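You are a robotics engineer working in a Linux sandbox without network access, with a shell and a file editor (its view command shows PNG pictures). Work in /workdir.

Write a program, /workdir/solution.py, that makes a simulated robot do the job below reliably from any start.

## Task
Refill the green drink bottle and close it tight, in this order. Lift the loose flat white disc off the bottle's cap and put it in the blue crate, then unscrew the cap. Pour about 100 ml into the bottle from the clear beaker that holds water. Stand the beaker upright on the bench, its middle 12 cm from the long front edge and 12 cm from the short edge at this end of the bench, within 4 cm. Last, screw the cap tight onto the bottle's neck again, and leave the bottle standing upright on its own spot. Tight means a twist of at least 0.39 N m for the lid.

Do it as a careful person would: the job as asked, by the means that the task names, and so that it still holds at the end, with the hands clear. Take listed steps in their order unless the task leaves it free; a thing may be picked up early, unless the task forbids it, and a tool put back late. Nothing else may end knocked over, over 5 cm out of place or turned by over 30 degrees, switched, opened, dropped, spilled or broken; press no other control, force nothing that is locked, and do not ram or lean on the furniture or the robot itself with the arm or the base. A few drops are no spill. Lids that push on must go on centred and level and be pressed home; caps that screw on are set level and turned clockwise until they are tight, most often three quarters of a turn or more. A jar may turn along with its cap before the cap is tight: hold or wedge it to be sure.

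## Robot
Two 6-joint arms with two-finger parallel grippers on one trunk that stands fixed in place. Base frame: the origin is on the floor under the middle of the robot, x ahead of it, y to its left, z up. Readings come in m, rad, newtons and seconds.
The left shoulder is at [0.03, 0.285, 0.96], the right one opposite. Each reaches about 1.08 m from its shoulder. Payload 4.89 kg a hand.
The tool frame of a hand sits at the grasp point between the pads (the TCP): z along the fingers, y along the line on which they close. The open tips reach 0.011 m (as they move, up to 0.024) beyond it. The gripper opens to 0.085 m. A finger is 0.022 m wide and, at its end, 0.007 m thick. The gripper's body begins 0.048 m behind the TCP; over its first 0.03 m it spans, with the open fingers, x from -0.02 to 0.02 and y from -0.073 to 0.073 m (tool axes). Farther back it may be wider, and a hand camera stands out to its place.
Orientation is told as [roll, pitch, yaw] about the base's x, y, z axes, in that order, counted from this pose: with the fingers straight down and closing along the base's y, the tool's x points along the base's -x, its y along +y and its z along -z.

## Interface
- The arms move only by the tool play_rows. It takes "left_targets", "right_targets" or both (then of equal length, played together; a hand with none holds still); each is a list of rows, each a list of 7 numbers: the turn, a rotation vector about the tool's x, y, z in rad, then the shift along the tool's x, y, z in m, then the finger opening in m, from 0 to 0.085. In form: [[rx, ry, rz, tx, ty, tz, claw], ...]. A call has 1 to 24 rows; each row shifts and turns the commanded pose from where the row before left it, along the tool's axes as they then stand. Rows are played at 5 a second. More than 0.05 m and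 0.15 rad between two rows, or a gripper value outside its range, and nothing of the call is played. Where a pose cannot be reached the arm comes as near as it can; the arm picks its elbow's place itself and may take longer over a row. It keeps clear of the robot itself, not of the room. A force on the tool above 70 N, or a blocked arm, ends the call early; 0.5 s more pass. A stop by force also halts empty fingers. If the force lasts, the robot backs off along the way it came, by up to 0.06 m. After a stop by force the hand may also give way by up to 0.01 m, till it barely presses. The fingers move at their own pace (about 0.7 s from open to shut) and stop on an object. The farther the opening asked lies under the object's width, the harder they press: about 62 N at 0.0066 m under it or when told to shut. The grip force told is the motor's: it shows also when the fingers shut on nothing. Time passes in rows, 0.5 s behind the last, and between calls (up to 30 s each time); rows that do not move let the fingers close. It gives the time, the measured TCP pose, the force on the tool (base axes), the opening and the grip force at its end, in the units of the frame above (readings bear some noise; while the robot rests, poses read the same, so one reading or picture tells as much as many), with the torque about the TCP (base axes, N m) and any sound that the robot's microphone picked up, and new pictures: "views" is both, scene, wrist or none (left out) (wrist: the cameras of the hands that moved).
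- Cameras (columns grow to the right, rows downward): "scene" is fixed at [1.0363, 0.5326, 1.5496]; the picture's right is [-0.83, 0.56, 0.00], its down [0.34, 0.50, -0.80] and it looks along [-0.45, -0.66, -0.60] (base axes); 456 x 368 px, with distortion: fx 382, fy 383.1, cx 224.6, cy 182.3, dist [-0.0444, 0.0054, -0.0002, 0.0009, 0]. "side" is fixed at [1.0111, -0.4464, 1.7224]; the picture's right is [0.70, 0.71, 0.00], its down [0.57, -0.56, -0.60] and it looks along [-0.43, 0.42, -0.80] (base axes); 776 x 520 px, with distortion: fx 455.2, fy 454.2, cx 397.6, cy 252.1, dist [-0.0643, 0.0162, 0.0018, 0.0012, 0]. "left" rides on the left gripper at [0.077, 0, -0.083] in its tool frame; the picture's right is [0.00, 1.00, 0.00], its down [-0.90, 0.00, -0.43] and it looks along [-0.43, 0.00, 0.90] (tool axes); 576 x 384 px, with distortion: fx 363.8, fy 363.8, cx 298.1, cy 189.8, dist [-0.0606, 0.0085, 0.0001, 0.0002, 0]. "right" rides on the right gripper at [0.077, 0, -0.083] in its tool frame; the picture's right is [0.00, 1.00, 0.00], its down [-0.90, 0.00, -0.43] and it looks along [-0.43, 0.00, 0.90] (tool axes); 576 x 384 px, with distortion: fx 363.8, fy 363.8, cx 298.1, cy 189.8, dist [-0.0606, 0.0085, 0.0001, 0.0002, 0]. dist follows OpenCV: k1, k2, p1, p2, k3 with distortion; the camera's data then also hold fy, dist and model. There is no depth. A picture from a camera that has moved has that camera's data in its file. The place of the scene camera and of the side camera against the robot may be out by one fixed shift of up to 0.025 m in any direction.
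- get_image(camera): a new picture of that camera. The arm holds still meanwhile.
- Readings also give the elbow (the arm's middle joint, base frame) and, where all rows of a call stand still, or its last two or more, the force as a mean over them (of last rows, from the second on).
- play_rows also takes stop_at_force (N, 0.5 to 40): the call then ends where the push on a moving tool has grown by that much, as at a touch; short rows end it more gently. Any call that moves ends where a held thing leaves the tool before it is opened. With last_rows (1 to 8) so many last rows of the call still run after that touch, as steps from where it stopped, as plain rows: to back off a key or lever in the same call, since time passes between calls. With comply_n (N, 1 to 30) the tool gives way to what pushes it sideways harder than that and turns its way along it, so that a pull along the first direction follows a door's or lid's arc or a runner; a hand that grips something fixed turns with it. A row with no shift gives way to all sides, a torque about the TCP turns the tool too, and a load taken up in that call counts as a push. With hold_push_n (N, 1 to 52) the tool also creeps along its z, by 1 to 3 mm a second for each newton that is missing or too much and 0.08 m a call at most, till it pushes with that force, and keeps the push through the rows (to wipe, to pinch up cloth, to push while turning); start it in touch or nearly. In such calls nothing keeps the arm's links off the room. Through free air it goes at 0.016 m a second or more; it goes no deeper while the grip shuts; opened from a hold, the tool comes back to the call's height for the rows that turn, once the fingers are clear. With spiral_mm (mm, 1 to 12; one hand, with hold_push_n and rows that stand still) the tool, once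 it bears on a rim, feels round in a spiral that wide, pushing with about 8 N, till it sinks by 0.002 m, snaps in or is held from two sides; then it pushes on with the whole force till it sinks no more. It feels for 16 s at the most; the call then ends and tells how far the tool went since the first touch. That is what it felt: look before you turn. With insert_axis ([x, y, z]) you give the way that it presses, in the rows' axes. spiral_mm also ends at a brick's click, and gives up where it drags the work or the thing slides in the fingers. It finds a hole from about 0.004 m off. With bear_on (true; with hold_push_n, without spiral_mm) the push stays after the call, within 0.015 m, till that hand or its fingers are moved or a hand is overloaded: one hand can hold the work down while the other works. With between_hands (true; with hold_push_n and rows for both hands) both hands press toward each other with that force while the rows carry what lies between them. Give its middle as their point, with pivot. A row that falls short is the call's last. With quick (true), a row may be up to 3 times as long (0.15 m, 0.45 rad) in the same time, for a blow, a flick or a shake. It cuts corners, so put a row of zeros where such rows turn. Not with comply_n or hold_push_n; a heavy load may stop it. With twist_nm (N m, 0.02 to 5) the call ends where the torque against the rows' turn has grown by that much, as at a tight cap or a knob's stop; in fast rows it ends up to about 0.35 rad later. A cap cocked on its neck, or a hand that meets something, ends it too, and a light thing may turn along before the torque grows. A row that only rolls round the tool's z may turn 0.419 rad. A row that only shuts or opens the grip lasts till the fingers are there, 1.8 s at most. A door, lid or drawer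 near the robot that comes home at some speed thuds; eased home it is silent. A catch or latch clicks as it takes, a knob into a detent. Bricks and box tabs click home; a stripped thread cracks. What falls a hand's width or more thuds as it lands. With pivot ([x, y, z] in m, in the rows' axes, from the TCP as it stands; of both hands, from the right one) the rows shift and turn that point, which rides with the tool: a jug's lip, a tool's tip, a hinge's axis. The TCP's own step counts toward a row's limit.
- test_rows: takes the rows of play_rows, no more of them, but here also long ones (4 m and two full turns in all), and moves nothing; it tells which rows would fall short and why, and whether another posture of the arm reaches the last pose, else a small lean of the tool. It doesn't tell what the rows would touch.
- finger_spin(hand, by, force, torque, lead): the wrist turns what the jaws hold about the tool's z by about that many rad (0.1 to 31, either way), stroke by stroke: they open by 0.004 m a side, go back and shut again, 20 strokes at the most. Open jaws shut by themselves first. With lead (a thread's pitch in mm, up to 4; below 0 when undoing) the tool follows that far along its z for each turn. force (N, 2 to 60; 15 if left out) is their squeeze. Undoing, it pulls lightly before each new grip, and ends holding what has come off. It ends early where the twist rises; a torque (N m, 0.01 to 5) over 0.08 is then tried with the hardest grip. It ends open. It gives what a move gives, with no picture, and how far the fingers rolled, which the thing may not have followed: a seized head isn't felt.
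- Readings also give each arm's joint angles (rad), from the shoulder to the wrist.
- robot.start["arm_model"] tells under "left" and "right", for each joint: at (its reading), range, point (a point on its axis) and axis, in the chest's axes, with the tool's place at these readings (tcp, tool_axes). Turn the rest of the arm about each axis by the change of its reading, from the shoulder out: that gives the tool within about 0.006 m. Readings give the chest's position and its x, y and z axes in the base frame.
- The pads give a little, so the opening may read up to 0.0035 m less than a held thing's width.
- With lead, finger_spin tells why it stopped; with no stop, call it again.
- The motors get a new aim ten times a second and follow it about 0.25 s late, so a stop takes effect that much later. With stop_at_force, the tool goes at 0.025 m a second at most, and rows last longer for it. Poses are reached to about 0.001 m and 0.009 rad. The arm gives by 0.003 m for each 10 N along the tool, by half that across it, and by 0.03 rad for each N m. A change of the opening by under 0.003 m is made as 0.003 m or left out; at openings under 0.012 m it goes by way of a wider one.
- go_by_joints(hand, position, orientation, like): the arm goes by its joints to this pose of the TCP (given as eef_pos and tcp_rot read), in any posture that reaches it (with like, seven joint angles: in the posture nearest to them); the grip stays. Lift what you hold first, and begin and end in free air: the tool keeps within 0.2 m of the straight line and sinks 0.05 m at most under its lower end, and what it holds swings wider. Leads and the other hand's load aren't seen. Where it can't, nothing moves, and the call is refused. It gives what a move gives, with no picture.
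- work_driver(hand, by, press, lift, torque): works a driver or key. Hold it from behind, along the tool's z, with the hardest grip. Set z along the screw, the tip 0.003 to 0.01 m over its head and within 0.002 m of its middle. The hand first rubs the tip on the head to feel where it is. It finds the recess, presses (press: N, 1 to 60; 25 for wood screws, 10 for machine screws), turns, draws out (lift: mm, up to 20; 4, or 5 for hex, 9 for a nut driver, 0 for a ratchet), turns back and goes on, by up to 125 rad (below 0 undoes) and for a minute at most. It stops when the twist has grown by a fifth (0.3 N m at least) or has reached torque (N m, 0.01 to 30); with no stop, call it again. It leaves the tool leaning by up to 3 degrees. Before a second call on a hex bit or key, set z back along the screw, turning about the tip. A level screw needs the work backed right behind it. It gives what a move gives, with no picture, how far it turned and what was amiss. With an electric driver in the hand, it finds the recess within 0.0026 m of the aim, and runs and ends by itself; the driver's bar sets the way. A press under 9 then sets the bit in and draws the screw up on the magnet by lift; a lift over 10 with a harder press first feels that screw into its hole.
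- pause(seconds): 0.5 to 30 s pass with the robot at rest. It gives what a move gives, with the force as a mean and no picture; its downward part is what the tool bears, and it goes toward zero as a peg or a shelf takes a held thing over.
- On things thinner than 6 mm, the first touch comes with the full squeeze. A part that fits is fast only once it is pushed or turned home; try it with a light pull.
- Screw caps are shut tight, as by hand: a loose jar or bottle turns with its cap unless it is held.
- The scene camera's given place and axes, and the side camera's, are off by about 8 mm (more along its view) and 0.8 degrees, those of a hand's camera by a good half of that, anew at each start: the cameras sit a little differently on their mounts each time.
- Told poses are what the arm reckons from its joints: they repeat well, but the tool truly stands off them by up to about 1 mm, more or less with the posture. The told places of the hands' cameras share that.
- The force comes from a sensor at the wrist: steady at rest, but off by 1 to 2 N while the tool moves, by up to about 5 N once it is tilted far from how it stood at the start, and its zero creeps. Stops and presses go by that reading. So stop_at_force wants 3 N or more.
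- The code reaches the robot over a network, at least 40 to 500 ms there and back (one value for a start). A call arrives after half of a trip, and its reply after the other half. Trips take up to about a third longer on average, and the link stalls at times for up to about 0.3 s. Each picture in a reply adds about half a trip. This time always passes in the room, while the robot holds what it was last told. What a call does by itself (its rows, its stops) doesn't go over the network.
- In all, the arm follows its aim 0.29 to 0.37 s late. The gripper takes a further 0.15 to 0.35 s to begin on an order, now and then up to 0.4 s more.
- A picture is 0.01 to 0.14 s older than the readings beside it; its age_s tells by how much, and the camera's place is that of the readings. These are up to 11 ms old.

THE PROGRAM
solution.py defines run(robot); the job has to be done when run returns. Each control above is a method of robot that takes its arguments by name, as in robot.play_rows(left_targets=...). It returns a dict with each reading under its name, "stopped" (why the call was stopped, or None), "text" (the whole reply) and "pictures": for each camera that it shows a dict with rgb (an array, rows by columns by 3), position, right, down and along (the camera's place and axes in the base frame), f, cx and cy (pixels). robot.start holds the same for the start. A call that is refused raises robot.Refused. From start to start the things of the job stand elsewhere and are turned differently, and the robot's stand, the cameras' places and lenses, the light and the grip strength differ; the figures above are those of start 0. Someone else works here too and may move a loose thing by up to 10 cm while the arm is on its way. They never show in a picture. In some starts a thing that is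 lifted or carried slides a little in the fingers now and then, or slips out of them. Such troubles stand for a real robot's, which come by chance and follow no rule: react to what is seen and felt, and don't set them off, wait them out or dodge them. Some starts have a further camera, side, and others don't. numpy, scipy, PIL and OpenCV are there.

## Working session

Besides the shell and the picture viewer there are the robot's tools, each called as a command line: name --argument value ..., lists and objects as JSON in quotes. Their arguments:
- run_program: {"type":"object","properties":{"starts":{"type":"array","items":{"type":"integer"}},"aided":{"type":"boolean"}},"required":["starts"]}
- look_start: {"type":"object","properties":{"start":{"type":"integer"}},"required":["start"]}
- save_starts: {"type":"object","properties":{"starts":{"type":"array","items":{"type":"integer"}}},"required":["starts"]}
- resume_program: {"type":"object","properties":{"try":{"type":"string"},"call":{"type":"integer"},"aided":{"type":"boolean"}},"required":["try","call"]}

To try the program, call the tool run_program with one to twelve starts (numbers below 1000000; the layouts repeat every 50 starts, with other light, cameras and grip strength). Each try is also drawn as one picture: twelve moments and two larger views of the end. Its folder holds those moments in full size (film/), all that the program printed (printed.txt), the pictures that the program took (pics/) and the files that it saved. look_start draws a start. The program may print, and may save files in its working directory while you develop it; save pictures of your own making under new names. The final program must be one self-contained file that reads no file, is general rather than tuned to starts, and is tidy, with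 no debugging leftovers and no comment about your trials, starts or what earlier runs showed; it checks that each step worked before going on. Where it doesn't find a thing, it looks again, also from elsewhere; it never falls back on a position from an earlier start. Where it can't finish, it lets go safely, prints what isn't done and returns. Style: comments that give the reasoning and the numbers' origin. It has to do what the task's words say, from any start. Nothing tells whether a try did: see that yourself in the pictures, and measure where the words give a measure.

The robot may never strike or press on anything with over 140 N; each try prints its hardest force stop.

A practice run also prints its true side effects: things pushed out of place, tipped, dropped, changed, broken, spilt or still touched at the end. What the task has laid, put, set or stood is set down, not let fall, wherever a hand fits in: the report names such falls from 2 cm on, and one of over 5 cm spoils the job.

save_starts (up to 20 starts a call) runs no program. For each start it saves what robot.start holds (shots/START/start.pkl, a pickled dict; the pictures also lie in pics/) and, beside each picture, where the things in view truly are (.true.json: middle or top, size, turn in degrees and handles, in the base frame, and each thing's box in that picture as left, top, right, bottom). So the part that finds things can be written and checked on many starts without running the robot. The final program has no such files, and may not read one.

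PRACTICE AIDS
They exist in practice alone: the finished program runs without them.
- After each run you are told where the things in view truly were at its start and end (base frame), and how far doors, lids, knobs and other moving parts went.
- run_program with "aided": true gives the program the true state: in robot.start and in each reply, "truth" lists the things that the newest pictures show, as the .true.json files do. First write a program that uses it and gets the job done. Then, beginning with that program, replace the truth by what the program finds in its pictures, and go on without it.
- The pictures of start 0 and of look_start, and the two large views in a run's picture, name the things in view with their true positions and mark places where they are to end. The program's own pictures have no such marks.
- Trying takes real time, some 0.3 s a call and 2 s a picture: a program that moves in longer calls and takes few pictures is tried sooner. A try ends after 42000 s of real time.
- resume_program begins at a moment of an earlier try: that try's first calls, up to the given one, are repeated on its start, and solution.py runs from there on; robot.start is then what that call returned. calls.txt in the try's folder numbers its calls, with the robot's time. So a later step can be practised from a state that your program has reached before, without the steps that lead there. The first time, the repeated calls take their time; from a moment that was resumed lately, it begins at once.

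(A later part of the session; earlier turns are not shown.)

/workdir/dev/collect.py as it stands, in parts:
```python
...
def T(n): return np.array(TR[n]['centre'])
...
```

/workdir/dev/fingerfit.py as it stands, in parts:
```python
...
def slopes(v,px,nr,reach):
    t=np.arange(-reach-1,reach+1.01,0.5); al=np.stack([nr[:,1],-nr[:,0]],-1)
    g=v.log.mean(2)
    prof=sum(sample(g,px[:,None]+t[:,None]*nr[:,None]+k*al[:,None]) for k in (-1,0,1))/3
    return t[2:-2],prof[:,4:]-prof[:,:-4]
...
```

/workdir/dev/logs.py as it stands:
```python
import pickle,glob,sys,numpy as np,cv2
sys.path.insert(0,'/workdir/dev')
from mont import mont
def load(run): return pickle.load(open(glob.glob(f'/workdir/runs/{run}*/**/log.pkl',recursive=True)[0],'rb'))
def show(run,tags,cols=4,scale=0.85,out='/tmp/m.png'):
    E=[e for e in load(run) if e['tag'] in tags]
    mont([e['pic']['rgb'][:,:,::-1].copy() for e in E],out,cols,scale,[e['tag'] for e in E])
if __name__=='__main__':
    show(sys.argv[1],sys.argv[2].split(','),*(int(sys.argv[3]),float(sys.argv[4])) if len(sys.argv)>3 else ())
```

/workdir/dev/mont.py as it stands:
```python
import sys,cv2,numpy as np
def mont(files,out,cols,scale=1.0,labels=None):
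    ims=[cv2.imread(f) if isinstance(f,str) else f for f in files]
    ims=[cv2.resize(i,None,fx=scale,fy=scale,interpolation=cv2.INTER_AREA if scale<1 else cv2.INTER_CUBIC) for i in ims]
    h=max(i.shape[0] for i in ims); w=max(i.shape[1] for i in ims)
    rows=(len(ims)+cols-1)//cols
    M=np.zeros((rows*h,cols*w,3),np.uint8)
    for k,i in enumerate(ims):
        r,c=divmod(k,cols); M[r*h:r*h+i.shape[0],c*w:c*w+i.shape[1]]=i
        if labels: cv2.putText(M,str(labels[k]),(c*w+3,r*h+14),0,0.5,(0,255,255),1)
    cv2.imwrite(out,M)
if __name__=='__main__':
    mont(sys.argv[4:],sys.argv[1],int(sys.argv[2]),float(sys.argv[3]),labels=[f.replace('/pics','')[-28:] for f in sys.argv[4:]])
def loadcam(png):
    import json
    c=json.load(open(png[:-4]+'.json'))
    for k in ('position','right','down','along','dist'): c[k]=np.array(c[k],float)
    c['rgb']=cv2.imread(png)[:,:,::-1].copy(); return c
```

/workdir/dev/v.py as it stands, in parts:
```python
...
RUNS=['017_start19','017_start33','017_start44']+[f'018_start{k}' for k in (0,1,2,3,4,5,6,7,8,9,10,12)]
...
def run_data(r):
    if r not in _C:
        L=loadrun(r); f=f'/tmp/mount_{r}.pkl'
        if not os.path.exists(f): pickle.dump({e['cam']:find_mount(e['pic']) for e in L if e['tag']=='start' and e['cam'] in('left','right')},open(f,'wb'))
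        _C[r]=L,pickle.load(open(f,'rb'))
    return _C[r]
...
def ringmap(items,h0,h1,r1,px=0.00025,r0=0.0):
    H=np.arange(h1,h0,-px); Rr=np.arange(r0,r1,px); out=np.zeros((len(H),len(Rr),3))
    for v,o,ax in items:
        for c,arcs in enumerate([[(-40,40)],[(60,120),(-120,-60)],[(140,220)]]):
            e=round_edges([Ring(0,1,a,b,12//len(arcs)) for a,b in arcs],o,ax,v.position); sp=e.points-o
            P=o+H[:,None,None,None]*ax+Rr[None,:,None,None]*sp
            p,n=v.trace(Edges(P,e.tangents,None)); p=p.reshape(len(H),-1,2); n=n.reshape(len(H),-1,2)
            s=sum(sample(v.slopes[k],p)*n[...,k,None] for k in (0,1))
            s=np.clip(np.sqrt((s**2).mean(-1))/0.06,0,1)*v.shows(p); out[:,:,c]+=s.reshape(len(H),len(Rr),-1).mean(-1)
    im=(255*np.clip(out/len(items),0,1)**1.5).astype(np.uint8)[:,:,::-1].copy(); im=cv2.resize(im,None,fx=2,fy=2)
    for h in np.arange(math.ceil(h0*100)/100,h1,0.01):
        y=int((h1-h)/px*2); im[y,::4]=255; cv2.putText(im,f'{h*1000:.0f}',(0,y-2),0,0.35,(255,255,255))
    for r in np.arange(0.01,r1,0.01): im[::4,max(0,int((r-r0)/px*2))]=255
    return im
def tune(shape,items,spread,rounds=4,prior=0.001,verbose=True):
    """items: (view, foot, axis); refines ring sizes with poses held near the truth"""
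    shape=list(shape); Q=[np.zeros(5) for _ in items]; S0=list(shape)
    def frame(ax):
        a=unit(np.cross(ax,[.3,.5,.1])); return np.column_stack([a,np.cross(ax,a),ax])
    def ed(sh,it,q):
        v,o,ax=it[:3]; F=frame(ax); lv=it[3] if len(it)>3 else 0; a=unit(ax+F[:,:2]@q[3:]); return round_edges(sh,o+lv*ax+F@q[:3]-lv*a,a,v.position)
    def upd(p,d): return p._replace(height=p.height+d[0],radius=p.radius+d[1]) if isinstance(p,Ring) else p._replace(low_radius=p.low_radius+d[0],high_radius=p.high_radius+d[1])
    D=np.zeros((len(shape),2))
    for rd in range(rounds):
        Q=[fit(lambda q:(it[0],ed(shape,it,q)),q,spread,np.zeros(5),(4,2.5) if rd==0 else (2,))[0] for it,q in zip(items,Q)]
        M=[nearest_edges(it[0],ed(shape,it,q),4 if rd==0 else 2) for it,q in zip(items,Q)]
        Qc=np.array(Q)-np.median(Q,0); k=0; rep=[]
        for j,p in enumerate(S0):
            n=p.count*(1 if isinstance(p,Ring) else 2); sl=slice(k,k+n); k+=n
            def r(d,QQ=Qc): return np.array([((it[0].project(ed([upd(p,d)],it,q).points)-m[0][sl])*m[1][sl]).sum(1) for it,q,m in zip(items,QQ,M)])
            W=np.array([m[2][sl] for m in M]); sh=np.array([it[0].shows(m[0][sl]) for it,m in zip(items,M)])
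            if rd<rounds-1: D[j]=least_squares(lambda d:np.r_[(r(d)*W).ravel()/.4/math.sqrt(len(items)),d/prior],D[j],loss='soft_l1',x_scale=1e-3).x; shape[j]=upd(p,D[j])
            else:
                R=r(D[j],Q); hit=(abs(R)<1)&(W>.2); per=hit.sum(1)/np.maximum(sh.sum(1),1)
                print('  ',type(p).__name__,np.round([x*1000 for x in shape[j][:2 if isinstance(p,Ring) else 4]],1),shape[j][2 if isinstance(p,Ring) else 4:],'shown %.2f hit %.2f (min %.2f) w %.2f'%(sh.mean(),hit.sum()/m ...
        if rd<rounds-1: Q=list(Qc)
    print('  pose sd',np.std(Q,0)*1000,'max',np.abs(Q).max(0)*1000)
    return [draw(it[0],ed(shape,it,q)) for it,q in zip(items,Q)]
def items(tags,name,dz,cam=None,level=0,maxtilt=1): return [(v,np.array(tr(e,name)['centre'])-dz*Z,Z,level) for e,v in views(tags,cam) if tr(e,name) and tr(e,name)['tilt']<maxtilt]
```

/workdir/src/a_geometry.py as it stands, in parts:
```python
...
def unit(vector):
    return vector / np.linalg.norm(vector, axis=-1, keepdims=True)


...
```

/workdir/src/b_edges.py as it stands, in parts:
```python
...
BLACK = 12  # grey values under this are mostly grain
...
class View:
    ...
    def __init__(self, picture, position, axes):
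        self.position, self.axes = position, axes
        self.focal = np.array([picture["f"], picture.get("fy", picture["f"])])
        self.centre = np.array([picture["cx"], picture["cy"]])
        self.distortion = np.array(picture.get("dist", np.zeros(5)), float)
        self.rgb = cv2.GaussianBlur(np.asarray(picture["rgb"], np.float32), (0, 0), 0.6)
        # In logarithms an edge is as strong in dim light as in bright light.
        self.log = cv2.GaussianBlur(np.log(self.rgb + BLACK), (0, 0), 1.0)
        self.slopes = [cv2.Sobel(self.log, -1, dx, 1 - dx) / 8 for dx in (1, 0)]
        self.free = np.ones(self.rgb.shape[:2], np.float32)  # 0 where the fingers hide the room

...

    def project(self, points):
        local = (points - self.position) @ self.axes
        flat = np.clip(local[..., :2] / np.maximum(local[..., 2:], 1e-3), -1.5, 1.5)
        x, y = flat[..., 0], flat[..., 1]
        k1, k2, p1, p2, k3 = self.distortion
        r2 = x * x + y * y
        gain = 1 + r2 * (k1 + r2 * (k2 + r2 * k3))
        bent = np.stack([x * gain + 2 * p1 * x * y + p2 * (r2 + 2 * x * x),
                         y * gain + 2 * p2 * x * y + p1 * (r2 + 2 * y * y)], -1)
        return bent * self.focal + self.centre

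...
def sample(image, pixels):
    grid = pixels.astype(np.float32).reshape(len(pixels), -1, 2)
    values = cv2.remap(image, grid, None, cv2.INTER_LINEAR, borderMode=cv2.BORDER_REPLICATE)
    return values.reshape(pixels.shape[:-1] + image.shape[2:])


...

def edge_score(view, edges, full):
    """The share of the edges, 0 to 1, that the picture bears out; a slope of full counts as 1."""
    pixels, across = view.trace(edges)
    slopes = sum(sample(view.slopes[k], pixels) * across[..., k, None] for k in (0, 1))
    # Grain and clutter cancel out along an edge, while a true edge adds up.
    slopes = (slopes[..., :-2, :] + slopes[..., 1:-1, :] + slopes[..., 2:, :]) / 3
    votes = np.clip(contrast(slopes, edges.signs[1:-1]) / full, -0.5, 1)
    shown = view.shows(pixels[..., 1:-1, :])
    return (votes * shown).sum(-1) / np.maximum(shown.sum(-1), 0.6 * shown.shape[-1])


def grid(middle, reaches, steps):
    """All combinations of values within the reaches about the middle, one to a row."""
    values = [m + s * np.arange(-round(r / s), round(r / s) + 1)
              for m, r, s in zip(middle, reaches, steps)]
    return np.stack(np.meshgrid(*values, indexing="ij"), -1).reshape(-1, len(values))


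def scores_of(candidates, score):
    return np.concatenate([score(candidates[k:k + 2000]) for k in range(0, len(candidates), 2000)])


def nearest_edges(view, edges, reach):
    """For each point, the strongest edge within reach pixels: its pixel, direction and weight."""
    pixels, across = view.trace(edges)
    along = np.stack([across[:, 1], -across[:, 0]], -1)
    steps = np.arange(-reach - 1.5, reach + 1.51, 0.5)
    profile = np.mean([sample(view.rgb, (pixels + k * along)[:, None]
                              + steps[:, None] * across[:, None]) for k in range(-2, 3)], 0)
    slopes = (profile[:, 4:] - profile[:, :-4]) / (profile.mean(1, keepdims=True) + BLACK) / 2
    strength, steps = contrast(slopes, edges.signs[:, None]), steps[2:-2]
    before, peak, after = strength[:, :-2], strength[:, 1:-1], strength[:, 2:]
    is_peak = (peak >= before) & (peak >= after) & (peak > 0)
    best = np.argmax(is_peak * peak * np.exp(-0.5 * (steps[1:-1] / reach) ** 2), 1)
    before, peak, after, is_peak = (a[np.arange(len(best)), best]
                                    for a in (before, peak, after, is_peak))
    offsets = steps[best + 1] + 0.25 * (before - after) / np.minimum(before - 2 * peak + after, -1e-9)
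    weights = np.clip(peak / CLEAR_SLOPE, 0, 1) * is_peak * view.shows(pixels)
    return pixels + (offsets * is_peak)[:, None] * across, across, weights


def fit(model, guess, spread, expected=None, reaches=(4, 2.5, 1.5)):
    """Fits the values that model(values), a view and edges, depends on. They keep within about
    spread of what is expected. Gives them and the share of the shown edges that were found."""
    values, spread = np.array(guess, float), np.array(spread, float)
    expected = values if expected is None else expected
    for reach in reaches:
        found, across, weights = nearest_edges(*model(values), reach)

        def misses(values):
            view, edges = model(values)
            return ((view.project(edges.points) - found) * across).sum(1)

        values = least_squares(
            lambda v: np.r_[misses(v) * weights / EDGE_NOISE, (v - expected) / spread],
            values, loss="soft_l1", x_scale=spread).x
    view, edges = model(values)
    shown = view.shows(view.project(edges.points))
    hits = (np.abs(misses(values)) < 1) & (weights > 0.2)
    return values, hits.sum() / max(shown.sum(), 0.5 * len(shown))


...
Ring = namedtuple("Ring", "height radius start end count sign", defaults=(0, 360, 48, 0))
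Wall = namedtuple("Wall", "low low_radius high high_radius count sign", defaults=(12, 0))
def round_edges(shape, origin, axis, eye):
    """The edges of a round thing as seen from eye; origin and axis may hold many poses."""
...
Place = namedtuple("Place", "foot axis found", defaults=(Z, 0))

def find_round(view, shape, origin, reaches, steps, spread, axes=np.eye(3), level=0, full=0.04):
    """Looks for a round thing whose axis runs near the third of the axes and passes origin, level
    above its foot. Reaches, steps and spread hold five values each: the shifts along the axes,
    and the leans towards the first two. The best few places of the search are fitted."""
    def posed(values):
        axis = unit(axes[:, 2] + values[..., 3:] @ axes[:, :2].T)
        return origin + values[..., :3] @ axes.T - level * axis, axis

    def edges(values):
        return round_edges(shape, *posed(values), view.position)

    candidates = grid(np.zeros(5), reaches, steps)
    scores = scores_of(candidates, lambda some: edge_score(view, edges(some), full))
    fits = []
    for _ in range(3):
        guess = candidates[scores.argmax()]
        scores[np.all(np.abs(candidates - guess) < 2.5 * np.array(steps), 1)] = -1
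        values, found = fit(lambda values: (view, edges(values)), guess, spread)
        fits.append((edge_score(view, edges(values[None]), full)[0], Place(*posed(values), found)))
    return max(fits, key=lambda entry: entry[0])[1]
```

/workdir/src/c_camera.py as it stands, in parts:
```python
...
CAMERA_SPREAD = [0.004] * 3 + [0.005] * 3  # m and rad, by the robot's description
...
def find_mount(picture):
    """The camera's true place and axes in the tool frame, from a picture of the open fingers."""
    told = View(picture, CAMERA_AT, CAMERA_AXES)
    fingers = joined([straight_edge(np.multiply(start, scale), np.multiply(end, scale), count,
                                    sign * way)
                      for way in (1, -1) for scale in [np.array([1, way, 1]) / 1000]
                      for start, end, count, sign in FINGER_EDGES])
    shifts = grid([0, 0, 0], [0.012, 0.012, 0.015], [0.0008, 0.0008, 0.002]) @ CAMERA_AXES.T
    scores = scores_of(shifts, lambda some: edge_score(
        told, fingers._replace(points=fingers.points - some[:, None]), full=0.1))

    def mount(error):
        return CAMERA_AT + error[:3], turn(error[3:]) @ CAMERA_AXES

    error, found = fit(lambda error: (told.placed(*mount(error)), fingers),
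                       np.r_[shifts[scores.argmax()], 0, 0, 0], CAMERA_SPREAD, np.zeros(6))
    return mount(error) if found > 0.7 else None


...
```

View /tmp/m.png

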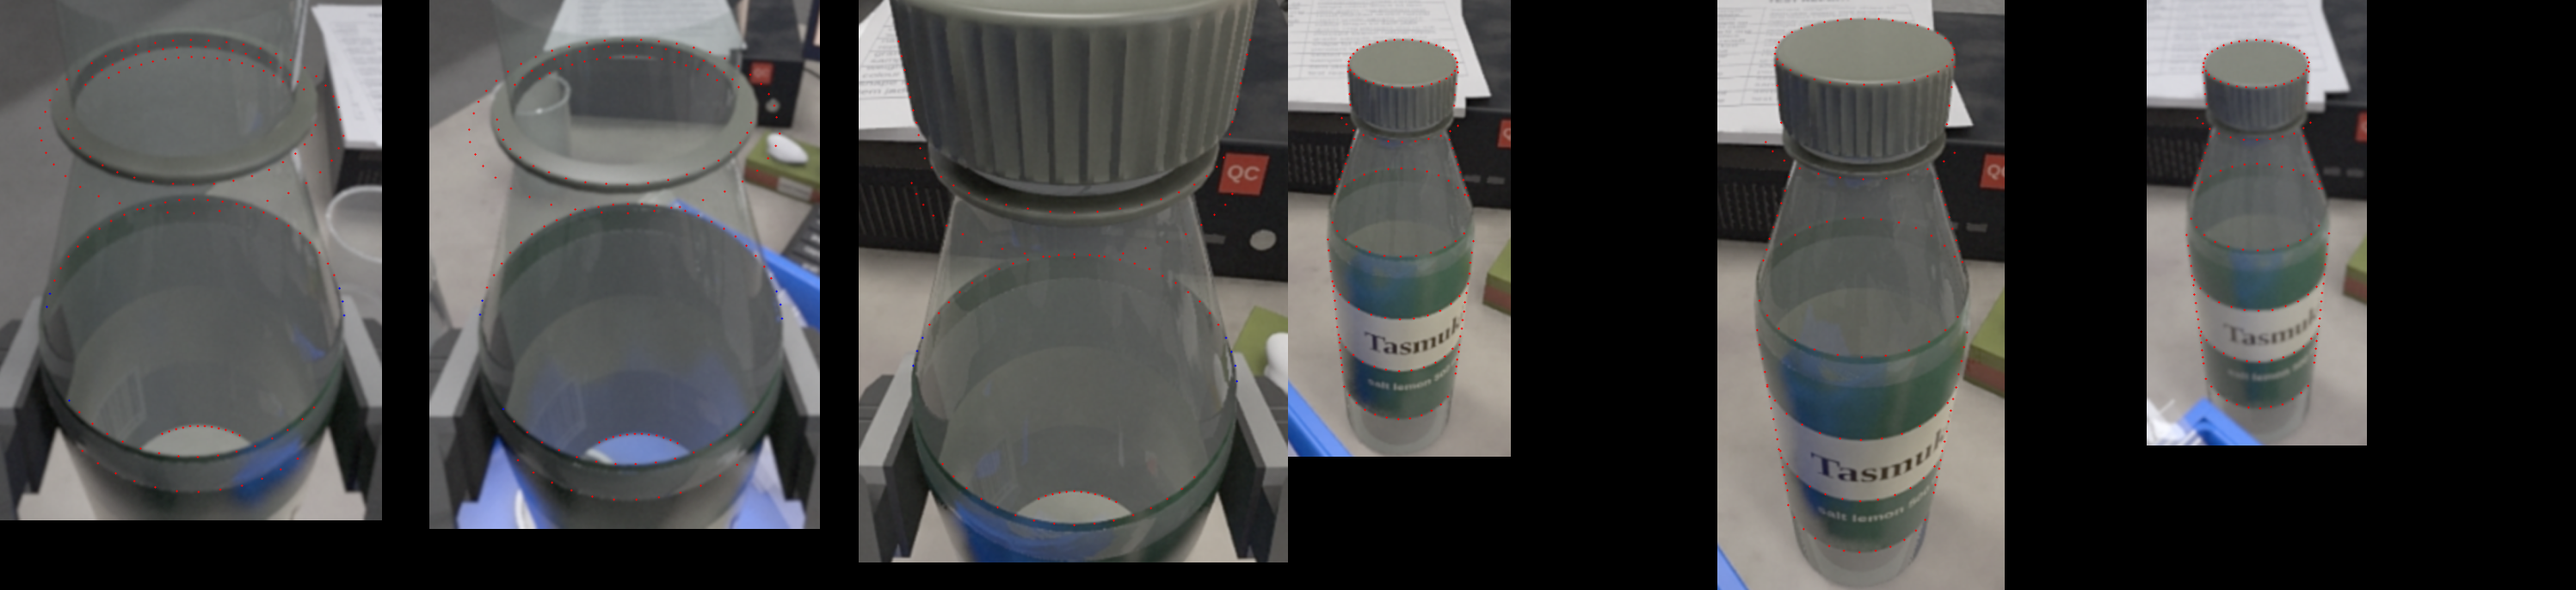

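```bash
cd /workdir && cat > /tmp/t.py <<'E'
exec(open('/workdir/dev/v.py').read())
L=[]
print('bottle open'); sp=[.0005]*3+[.005]*2
L+=tune([Ring(.2073,.018,-70,70,20,1),Ring(.2093,.018,80,280,24,0),Ring(.2093,.015,-80,80,20,0),Ring(.2093,.015,100,260,20,0),Ring(.2073,.015,120,240,16,-1),Wall(.212,.015,.222,.015,8),Ring(.1635,.0295,-50,50,16,-1),Ring(.1635,.0295,100,260,30,1),Ring(.1545,.0315,-40,40,12),Ring(.046,.032,150,210,12,-1),Wall(.170,.0278,.196,.0187,10)],items('bottle open,bottle parked,bottle back','drink bottle',.1125,level=.15),sp,rounds=6,prior=.001)[:5:2]
print('bottle capped')
L+=tune([Ring(.2073,.018,-70,70,20,1),Ring(.212,.0192,-70,70,20,0),Wall(.213,.0192,.224,.0190,8),Ring(.1635,.0295,-50,50,16,-1),Ring(.1635,.0295,100,260,30,1),Ring(.046,.032,150,210,12,-1),Wall(.170,.0278,.196,.0187,10)],items('bottle gripped,bottle lifted','drink bottle',.1125,level=.15),sp,rounds=5,prior=.001)[:1]
mont(L,'/tmp/m.png',4,1)
E
python3 /tmp/t.py
```

```text
bottle open
   Ring [207.4  17.9] (-70, 70, 20, 1) shown 1.00 hit 0.55 (min 0.00) w 0.68 66767877667765311011
   Ring [209.1  17.9] (80, 280, 24, 0) shown 1.00 hit 0.50 (min 0.21) w 0.78 243455652446666532367655
   Ring [209.5  15.3] (-80, 80, 20, 0) shown 1.00 hit 0.54 (min 0.15) w 0.64 67665887776655212211
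   Ring [210.6  14. ] (100, 260, 20, 0) shown 1.00 hit 0.68 (min 0.15) w 0.84 66568998665666677662
   Ring [208.2  13.7] (120, 240, 16, -1) shown 1.00 hit 0.61 (min 0.00) w 0.68 4576666666556455
   Wall [212.   15.1 222.   15.2] (8, 0) shown 0.98 hit 0.48 (min 0.19) w 0.63 1434343365665536
   Ring [160.7  28.9] (-50, 50, 16, -1) shown 0.89 hit 0.66 (min 0.00) w 0.81 0556887666766542
   Ring [166.8  26.6] (100, 260, 30, 1) shown 0.99 hit 0.71 (min 0.07) w 0.88 135565688888887788787787766665
   Ring [150.2  30.6] (-40, 40, 12, 0) shown 0.81 hit 0.72 (min 0.00) w 0.93 665776466544
   Ring [46.6 31.9] (150, 210, 12, -1) shown 1.00 hit 0.92 (min 0.58) w 0.97 789999999996
   Wall [170.   27.4 196.   18.8] (10, 0) shown 0.89 hit 0.28 (min 0.00) w 0.37 01323323231212132331
  pose sd [0.49 0.69 0.5  4.1  6.96] max [ 1.    1.24  1.29  7.98 21.35]
bottle capped
   Ring [207.2  17.9] (-70, 70, 20, 1) shown 1.00 hit 0.39 (min 0.05) w 0.55 32244345465554521122
   Ring [211.7  19. ] (-70, 70, 20, 0) shown 1.00 hit 0.41 (min 0.20) w 0.70 32232453555542543522
   Wall [213.   19.1 224.   19.2] (8, 0) shown 0.95 hit 0.70 (min 0.19) w 0.76 3577766557776777
   Ring [159.6  28.4] (-50, 50, 16, -1) shown 0.94 hit 0.58 (min 0.07) w 0.81 0555567756555454
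   Ring [165.1  28. ] (100, 260, 30, 1) shown 0.99 hit 0.48 (min 0.10) w 0.66 113434442444455566555677654431
   Ring [46.8 31.9] (150, 210, 12, -1) shown 1.00 hit 0.89 (min 0.33) w 0.97 589999999888
   Wall [170.   27.2 196.   18.6] (10, 0) shown 0.92 hit 0.43 (min 0.00) w 0.52 13333744453545442320
  pose sd [0.48 0.72 0.75 5.13 5.7 ] max [ 0.96  1.77  1.55 15.41 13.39]
```

View /tmp/m.png

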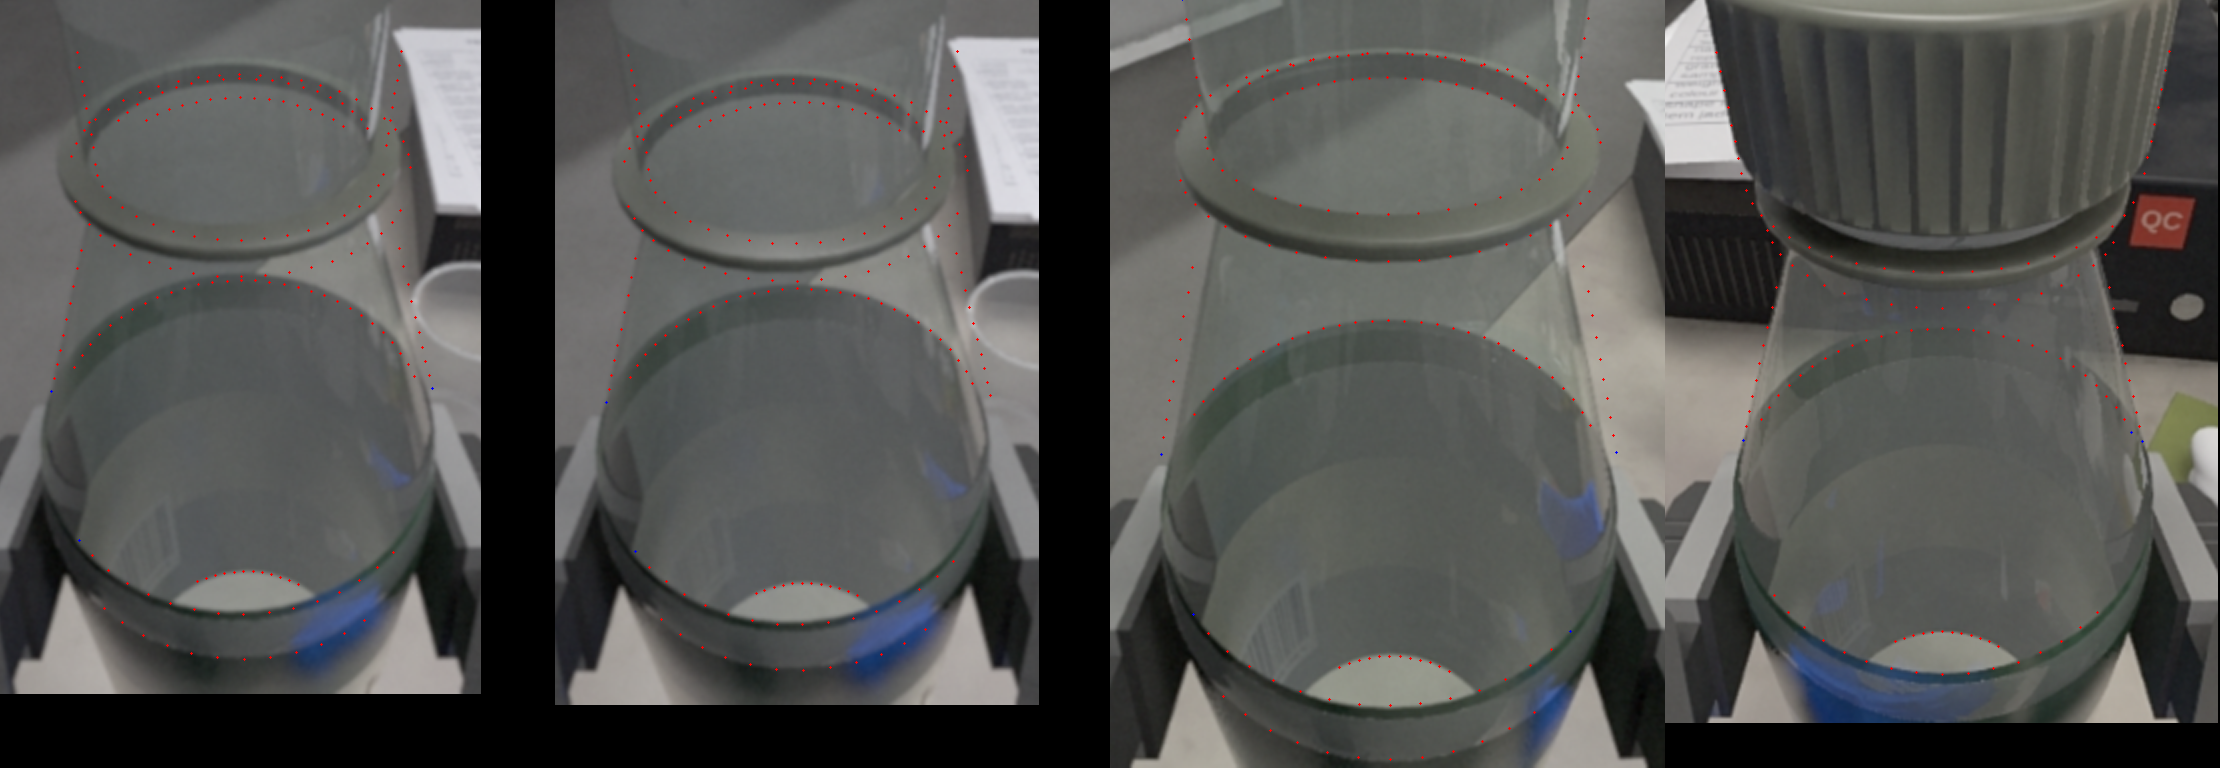

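```bash
cd /workdir && python3 - <<'E'
s=open('src/b_edges.py').read()
s=s.replace('''        # In logarithms an edge is as strong in dim light as in bright light.
        self.log = cv2.GaussianBlur(np.log(self.rgb + BLACK), (0, 0), 1.0)
        self.slopes = [cv2.Sobel(self.log, -1, dx, 1 - dx) / 8 for dx in (1, 0)]
''','''        self.blurred_slopes = {}
''')
s=s.replace('''    def project(self, points):''','''    def slopes(self, blur):
        """Slopes along columns and rows, scaled so that a step is as strong at any blur. They
        are taken of the logarithm, where an edge is as strong in dim light as in bright light."""
        if blur not in self.blurred_slopes:
            image = cv2.GaussianBlur(np.log(self.rgb + BLACK), (0, 0), blur)
            scale = math.hypot(blur, 1) / math.hypot(1, 1) / 8
            self.blurred_slopes[blur] = [cv2.Sobel(image, -1, k, 1 - k) * scale for k in (1, 0)]
        return self.blurred_slopes[blur]

    def project(self, points):''')
s=s.replace('def edge_score(view, edges, full):','def edge_score(view, edges, full, blur=1):').replace('sample(view.slopes[k], pixels)','sample(view.slopes(blur)[k], pixels)')
i=s.index('def scores_of'); j=s.index('def nearest_edges')
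s=s[:i]+'''def search(score, reaches, steps, blur, keep=20):
    """The values within the reaches that score(values, blur) rates best. A coarse grid is tried
    on the picture blurred by so many pixels, then ever finer ones round the best so far."""
    candidates, steps = grid(reaches, steps), np.array(steps, float)
    while True:
        scores = np.concatenate([score(candidates[k:k + 1000], max(blur, 1))
                                 for k in range(0, len(candidates), 1000)])
        best = candidates[np.argsort(-scores)[:keep]]
        if blur < 1:
            return best[0]
        blur, steps = blur / 2, steps / 2
        candidates = np.unique((best[:, None] + grid(steps, steps)).reshape(-1, len(steps))
                               .round(9), axis=0)


'''+s[j:]
i=s.index('def grid'); j=s.index('def search')
s=s[:i]+'''def grid(reaches, steps):
    """All combinations of values within the reaches about zero, one to a row."""
    values = [step * np.arange(-round(reach / step), round(reach / step) + 1) if step else [0.0]
              for reach, step in zip(reaches, steps)]
    return np.stack(np.meshgrid(*values, indexing="ij"), -1).reshape(-1, len(values))


'''+s[j:]
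i=s.index('def find_round')
s=s[:i]+'''def find_round(view, shape, origin, reaches, steps, spread, axes=np.eye(3), level=0, full=0.04):
    """Looks for a round thing whose axis runs near the third of the axes and passes origin, level
    above its foot. Reaches, steps and spread hold five values each: the shifts along the axes,
    and the leans towards the first two."""
    def posed(values):
        axis = unit(axes[:, 2] + values[..., 3:] @ axes[:, :2].T)
        return origin + values[..., :3] @ axes.T - level * axis, axis

    def edges(values):
        return round_edges(shape, *posed(values), view.position)

    step_in_pixels = max(steps[:3]) * view.focal[0] / np.linalg.norm(origin - view.position)
    guess = search(lambda values, blur: edge_score(view, edges(values), full, blur),
                   reaches, steps, 2 ** round(math.log2(step_in_pixels / 2.5)))
    values, found = fit(lambda values: (view, edges(values)), guess, spread, np.zeros(5))
    return Place(*posed(values), found)
'''
s=s.replace("reaches=(4, 2.5, 1.5)","reaches=(3, 2, 1.5)")
s=s.replace("""    values, spread = np.array(guess, float), np.array(spread, float)
    expected = values if expected is None else expected
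""","""    values, spread = np.array(guess, float), np.array(spread, float)
""").replace("expected=None, ","").replace("(v - expected) / spread","v / spread").replace("spread of what is expected.","spread of zero.").replace("guess, spread, np.zeros(5))","guess, spread)")
open('src/b_edges.py','w').write(s)
s=open('src/c_camera.py').read()
i=s.index('    shifts = grid'); j=s.index('    def mount(error)')
s=s[:i]+'''    shift = search(lambda shifts, blur: edge_score(
        told, fingers._replace(points=fingers.points - shifts[:, None]), 0.1, blur),
        [0.014, 0.012, 0.02], [0.002, 0.002, 0.002], blur=2)

'''+s[j:]
s=s.replace("np.r_[shifts[scores.argmax()], 0, 0, 0], CAMERA_SPREAD, np.zeros(6))","np.r_[shift, 0, 0, 0], CAMERA_SPREAD, reaches=(4, 2.5, 1.5))")
open('src/c_camera.py','w').write(s)
s=open('dev/v.py').read()
s=s.replace("v.slopes[k]","v.slopes(1)[k]").replace("q,spread,np.zeros(5),(4,2.5) if rd==0 else (2,))","q,spread,(3,2) if rd==0 else (2,))")
s=s.replace("    D=np.zeros((len(shape),2))\n","""    D=np.zeros((len(shape),2))
    for k,it in enumerate(items):
        F=frame(it[2]); P=find_round(it[0],shape,it[1]+it[3]*it[2],[.002]*3+[.0]*2,[.001]*3+[.015]*2,spread,F,it[3]); Q[k]=np.r_[F.T@(P.foot+it[3]*(P.axis-it[2])-it[1]),(F.T@P.axis)[:2]]
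""")
open('dev/v.py','w').write(s)
E
cat > /tmp/t.py <<'E'
exec(open('/workdir/dev/v.py').read())
t=time.time(); worst=0
for r in RUNS[:5]:
    L,M=run_data(r)
    for e in L:
        if e['tag']=='start' and e['cam'] in M: worst=max(worst,np.abs(find_mount(e['pic'])[0]-M[e['cam']][0]).max())
print(worst,time.time()-t)
L=[]
print('bottle open'); sp=[.001]*3+[.01]*2
L+=tune([Ring(.2073,.0179,-70,70,20,1),Ring(.2093,.0179,80,280,24,0),Ring(.2095,.015,-80,80,20,0),Ring(.2098,.0146,100,260,20,0),Ring(.2075,.0146,120,240,16,-1),Wall(.212,.015,.222,.015,8),Ring(.1635,.0295,-50,50,16,-1),Ring(.1635,.0295,100,260,30,1),Ring(.1535,.0315,-40,40,12),Ring(.046,.032,150,210,12,-1),Wall(.170,.0274,.196,.0183,10)],items('bottle open,bottle parked,bottle back','drink bottle',.1125,level=.15),sp,rounds=5,prior=.001)[:5:2]
print('bottle capped')
L+=tune([Ring(.2073,.018,-70,70,20,1),Ring(.212,.0192,-70,70,20,0),Wall(.213,.0192,.224,.0190,8),Ring(.1635,.0295,-50,50,16,-1),Ring(.1635,.0295,100,260,30,1),Ring(.046,.032,150,210,12,-1),Wall(.170,.0274,.196,.0183,10)],items('bottle gripped,bottle lifted','drink bottle',.1125,level=.15),sp,rounds=5,prior=.001)[:1]
mont(L,'/tmp/m.png',4,1); print(time.time()-t)
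E
python3 /tmp/t.py
```

```text
9.157730628434535e-05 2.8139047622680664
bottle open
   Ring [207.7  17.9] (-70, 70, 20, 1) shown 1.00 hit 0.68 (min 0.30) w 0.84 88899999889986321010
   Ring [209.8  17.5] (80, 280, 24, 0) shown 1.00 hit 0.55 (min 0.17) w 0.86 424325786544544235888687
   Ring [209.8  15.3] (-80, 80, 20, 0) shown 1.00 hit 0.60 (min 0.35) w 0.68 98568889999863211102
   Ring [211.   13.7] (100, 260, 20, 0) shown 1.00 hit 0.80 (min 0.20) w 0.97 67668888888899898861
   Ring [208.6  13.7] (120, 240, 16, -1) shown 1.00 hit 0.83 (min 0.19) w 0.86 6777788988888888
   Wall [212.   14.8 222.   14.9] (8, 0) shown 0.98 hit 0.53 (min 0.25) w 0.74 3354455244887761
   Ring [160.5  28.6] (-50, 50, 16, -1) shown 0.91 hit 0.86 (min 0.58) w 0.98 0689999988997765
   Ring [167.7  26. ] (100, 260, 30, 1) shown 0.99 hit 0.84 (min 0.47) w 0.95 376888899999988887788998887886
   Ring [150.   30.3] (-40, 40, 12, 0) shown 0.82 hit 0.83 (min 0.00) w 1.00 666876667655
   Ring [46.7 31.9] (150, 210, 12, -1) shown 1.00 hit 0.91 (min 0.58) w 0.97 789999999996
   Wall [170.   27.3 196.   17.9] (10, 0) shown 0.91 hit 0.22 (min 0.00) w 0.36 11442223331111010120
  pose sd [0.63 0.87 0.61 4.44 3.76] max [1.45 2.15 1.41 9.39 8.82]
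bottle capped
   Ring [206.2  18. ] (-70, 70, 20, 1) shown 1.00 hit 0.41 (min 0.15) w 0.54 23323336664555524021
   Ring [210.8  18.7] (-70, 70, 20, 0) shown 1.00 hit 0.51 (min 0.25) w 0.76 33443545788775243243
   Wall [213.   18.9 224.   18.9] (8, 0) shown 0.96 hit 0.77 (min 0.38) w 0.85 4888888755677757
   Ring [159.6  28.3] (-50, 50, 16, -1) shown 0.92 hit 0.58 (min 0.00) w 0.70 0666555545555555
   Ring [164.4  28.3] (100, 260, 30, 1) shown 0.99 hit 0.56 (min 0.30) w 0.75 132145533565776777777665555574
   Ring [46.3 31.9] (150, 210, 12, -1) shown 1.00 hit 0.90 (min 0.42) w 0.98 599999999898
   Wall [170.   26.2 196.   17.5] (10, 0) shown 0.94 hit 0.59 (min 0.06) w 0.78 45665576535665556652
  pose sd [0.89 1.12 1.4  4.12 5.7 ] max [ 2.46  2.55  3.68 10.73 16.83]
36.51464223861694
```

```bash
cd /workdir && cat > /tmp/t.py <<'E'
exec(open('/workdir/dev/v.py').read())
L=[]; sp=[.001]*3+[.005]*2
print('disc')
L+=tune([Ring(.0105,.0365,70,290,30,-1),Ring(.0100,.0365,-70,70,16,-1),Ring(.0,.037,-65,65,16,-1),Ring(.0108,.0325,110,250,16,1),Ring(.0108,.0325,-70,70,16,1),Ring(.005,.007,0,360,16,-1)],items('disc far,disc near','plastic lid',.0055),sp,rounds=5)[:2]
print('cap on bottle')
L+=tune([Ring(.0158,.0184,0,360,48,-1)],items('cap on bottle','lid',.008,maxtilt=2),sp)[:1]
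print('cap bench')
L+=tune([Ring(.0155,.0186,80,280,28,1),Ring(.0158,.0182,-70,70,16,0),Ring(.0,.0192,-75,75,20,1)],items('cap near,cap laid','lid',.008),sp)[:1]
print('cap hand')
L+=tune([Ring(.0153,.0186,130,230,20,0),Ring(.0158,.0182,-60,60,20,0),Ring(.0,.0192,-60,60,20,1)],items('cap regripped,cap up,cap over spot,cap over mouth','lid',.008,maxtilt=2),sp)[:4]
print('beaker top')
L+=tune([Ring(.121,.046,0,360,60,1)],items('beaker top','beaker',.061),sp)[:2]
print('beaker near')
L+=tune([Ring(.121,.046,0,360,60,0),Ring(.003,.0402,-70,70,20,1),Wall(.008,.0408,.11,.0426,16,1)],items('beaker near,beaker stood','beaker',.061),sp)[:2]
mont(L,'/tmp/m.png',6,1)
E
python3 /tmp/t.py
```

```text
disc
   Ring [11.1 37.9] (70, 290, 30, -1) shown 1.00 hit 0.94 (min 0.80) w 0.92 899999999999999999999999999755
   Ring [10.8 38.3] (-70, 70, 16, -1) shown 1.00 hit 0.92 (min 0.81) w 0.95 5799999999999995
   Ring [-0.5 38.3] (-65, 65, 16, -1) shown 1.00 hit 0.86 (min 0.62) w 0.86 9555599999999989
   Ring [10.6 32.9] (110, 250, 16, 1) shown 1.00 hit 1.00 (min 1.00) w 1.00 9999999999999999
   Ring [10.9 33.3] (-70, 70, 16, 1) shown 1.00 hit 0.87 (min 0.56) w 0.78 9999666789998999
   Ring [4.  7.3] (0, 360, 16, -1) shown 1.00 hit 0.99 (min 0.88) w 0.97 9999999999999999
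  pose sd [0.63 0.8  0.53 1.66 3.16] max [1.45 1.84 1.25 5.36 6.86]
cap on bottle
   Ring [14.9 17.9] (0, 360, 48, -1) shown 1.00 hit 0.83 (min 0.71) w 0.85 999999999927999743233366786869888799999999999999
  pose sd [ 0.46  0.53  1.44 13.45  9.43] max [ 1.2   1.09  3.11 32.28 22.01]
cap bench
   Ring [14. 19.] (80, 280, 28, 1) shown 1.00 hit 0.97 (min 0.68) w 0.98 9999999999999999999888888999
   Ring [14.9 18.5] (-70, 70, 16, 0) shown 1.00 hit 0.94 (min 0.50) w 0.96 5999899999999999
   Ring [-0.2 19.2] (-75, 75, 20, 1) shown 1.00 hit 0.87 (min 0.50) w 0.92 43688899999999989998
  pose sd [1.56 0.77 2.47 8.74 6.36] max [ 5.43  2.08 10.48 33.19 21.52]
cap hand
   Ring [15.1 18.6] (130, 230, 20, 0) shown 1.00 hit 0.99 (min 0.85) w 0.99 99999999999999999999
   Ring [15.9 18.4] (-60, 60, 20, 0) shown 0.89 hit 0.77 (min 0.47) w 0.93 01236677998989988873
   Ring [-0.6 18.9] (-60, 60, 20, 1) shown 1.00 hit 0.89 (min 0.42) w 0.93 87899988988999898888
  pose sd [ 0.99  0.84  1.1  22.   19.6 ] max [ 3.15  2.73  3.44 69.08 48.87]
beaker top
   Ring [125.7  44.4] (0, 360, 60, 1) shown 1.00 hit 0.48 (min 0.13) w 0.40 776555566565777676655443211210312300001003356866545554688787
  pose sd [0.74 0.58 1.39 4.32 2.08] max [ 1.46  1.12  4.86 16.15  3.23]
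beaker near
   Ring [118.5  46.1] (0, 360, 60, 0) shown 0.90 hit 0.79 (min 0.66) w 0.87 788768543797889899889830000028875999999999999853567668788988
   Ring [19.9 41.3] (-70, 70, 20, 1) shown 1.00 hit 0.57 (min 0.45) w 0.82 89993485201014752999
   Wall [  8.   40.5 110.   43.5] (16, 1) shown 1.00 hit 0.90 (min 0.72) w 0.96 99999999999969863766799999999999
  pose sd [0.65 0.66 0.44 4.95 9.02] max [ 1.76  1.77  1.3  17.62 25.98]
```

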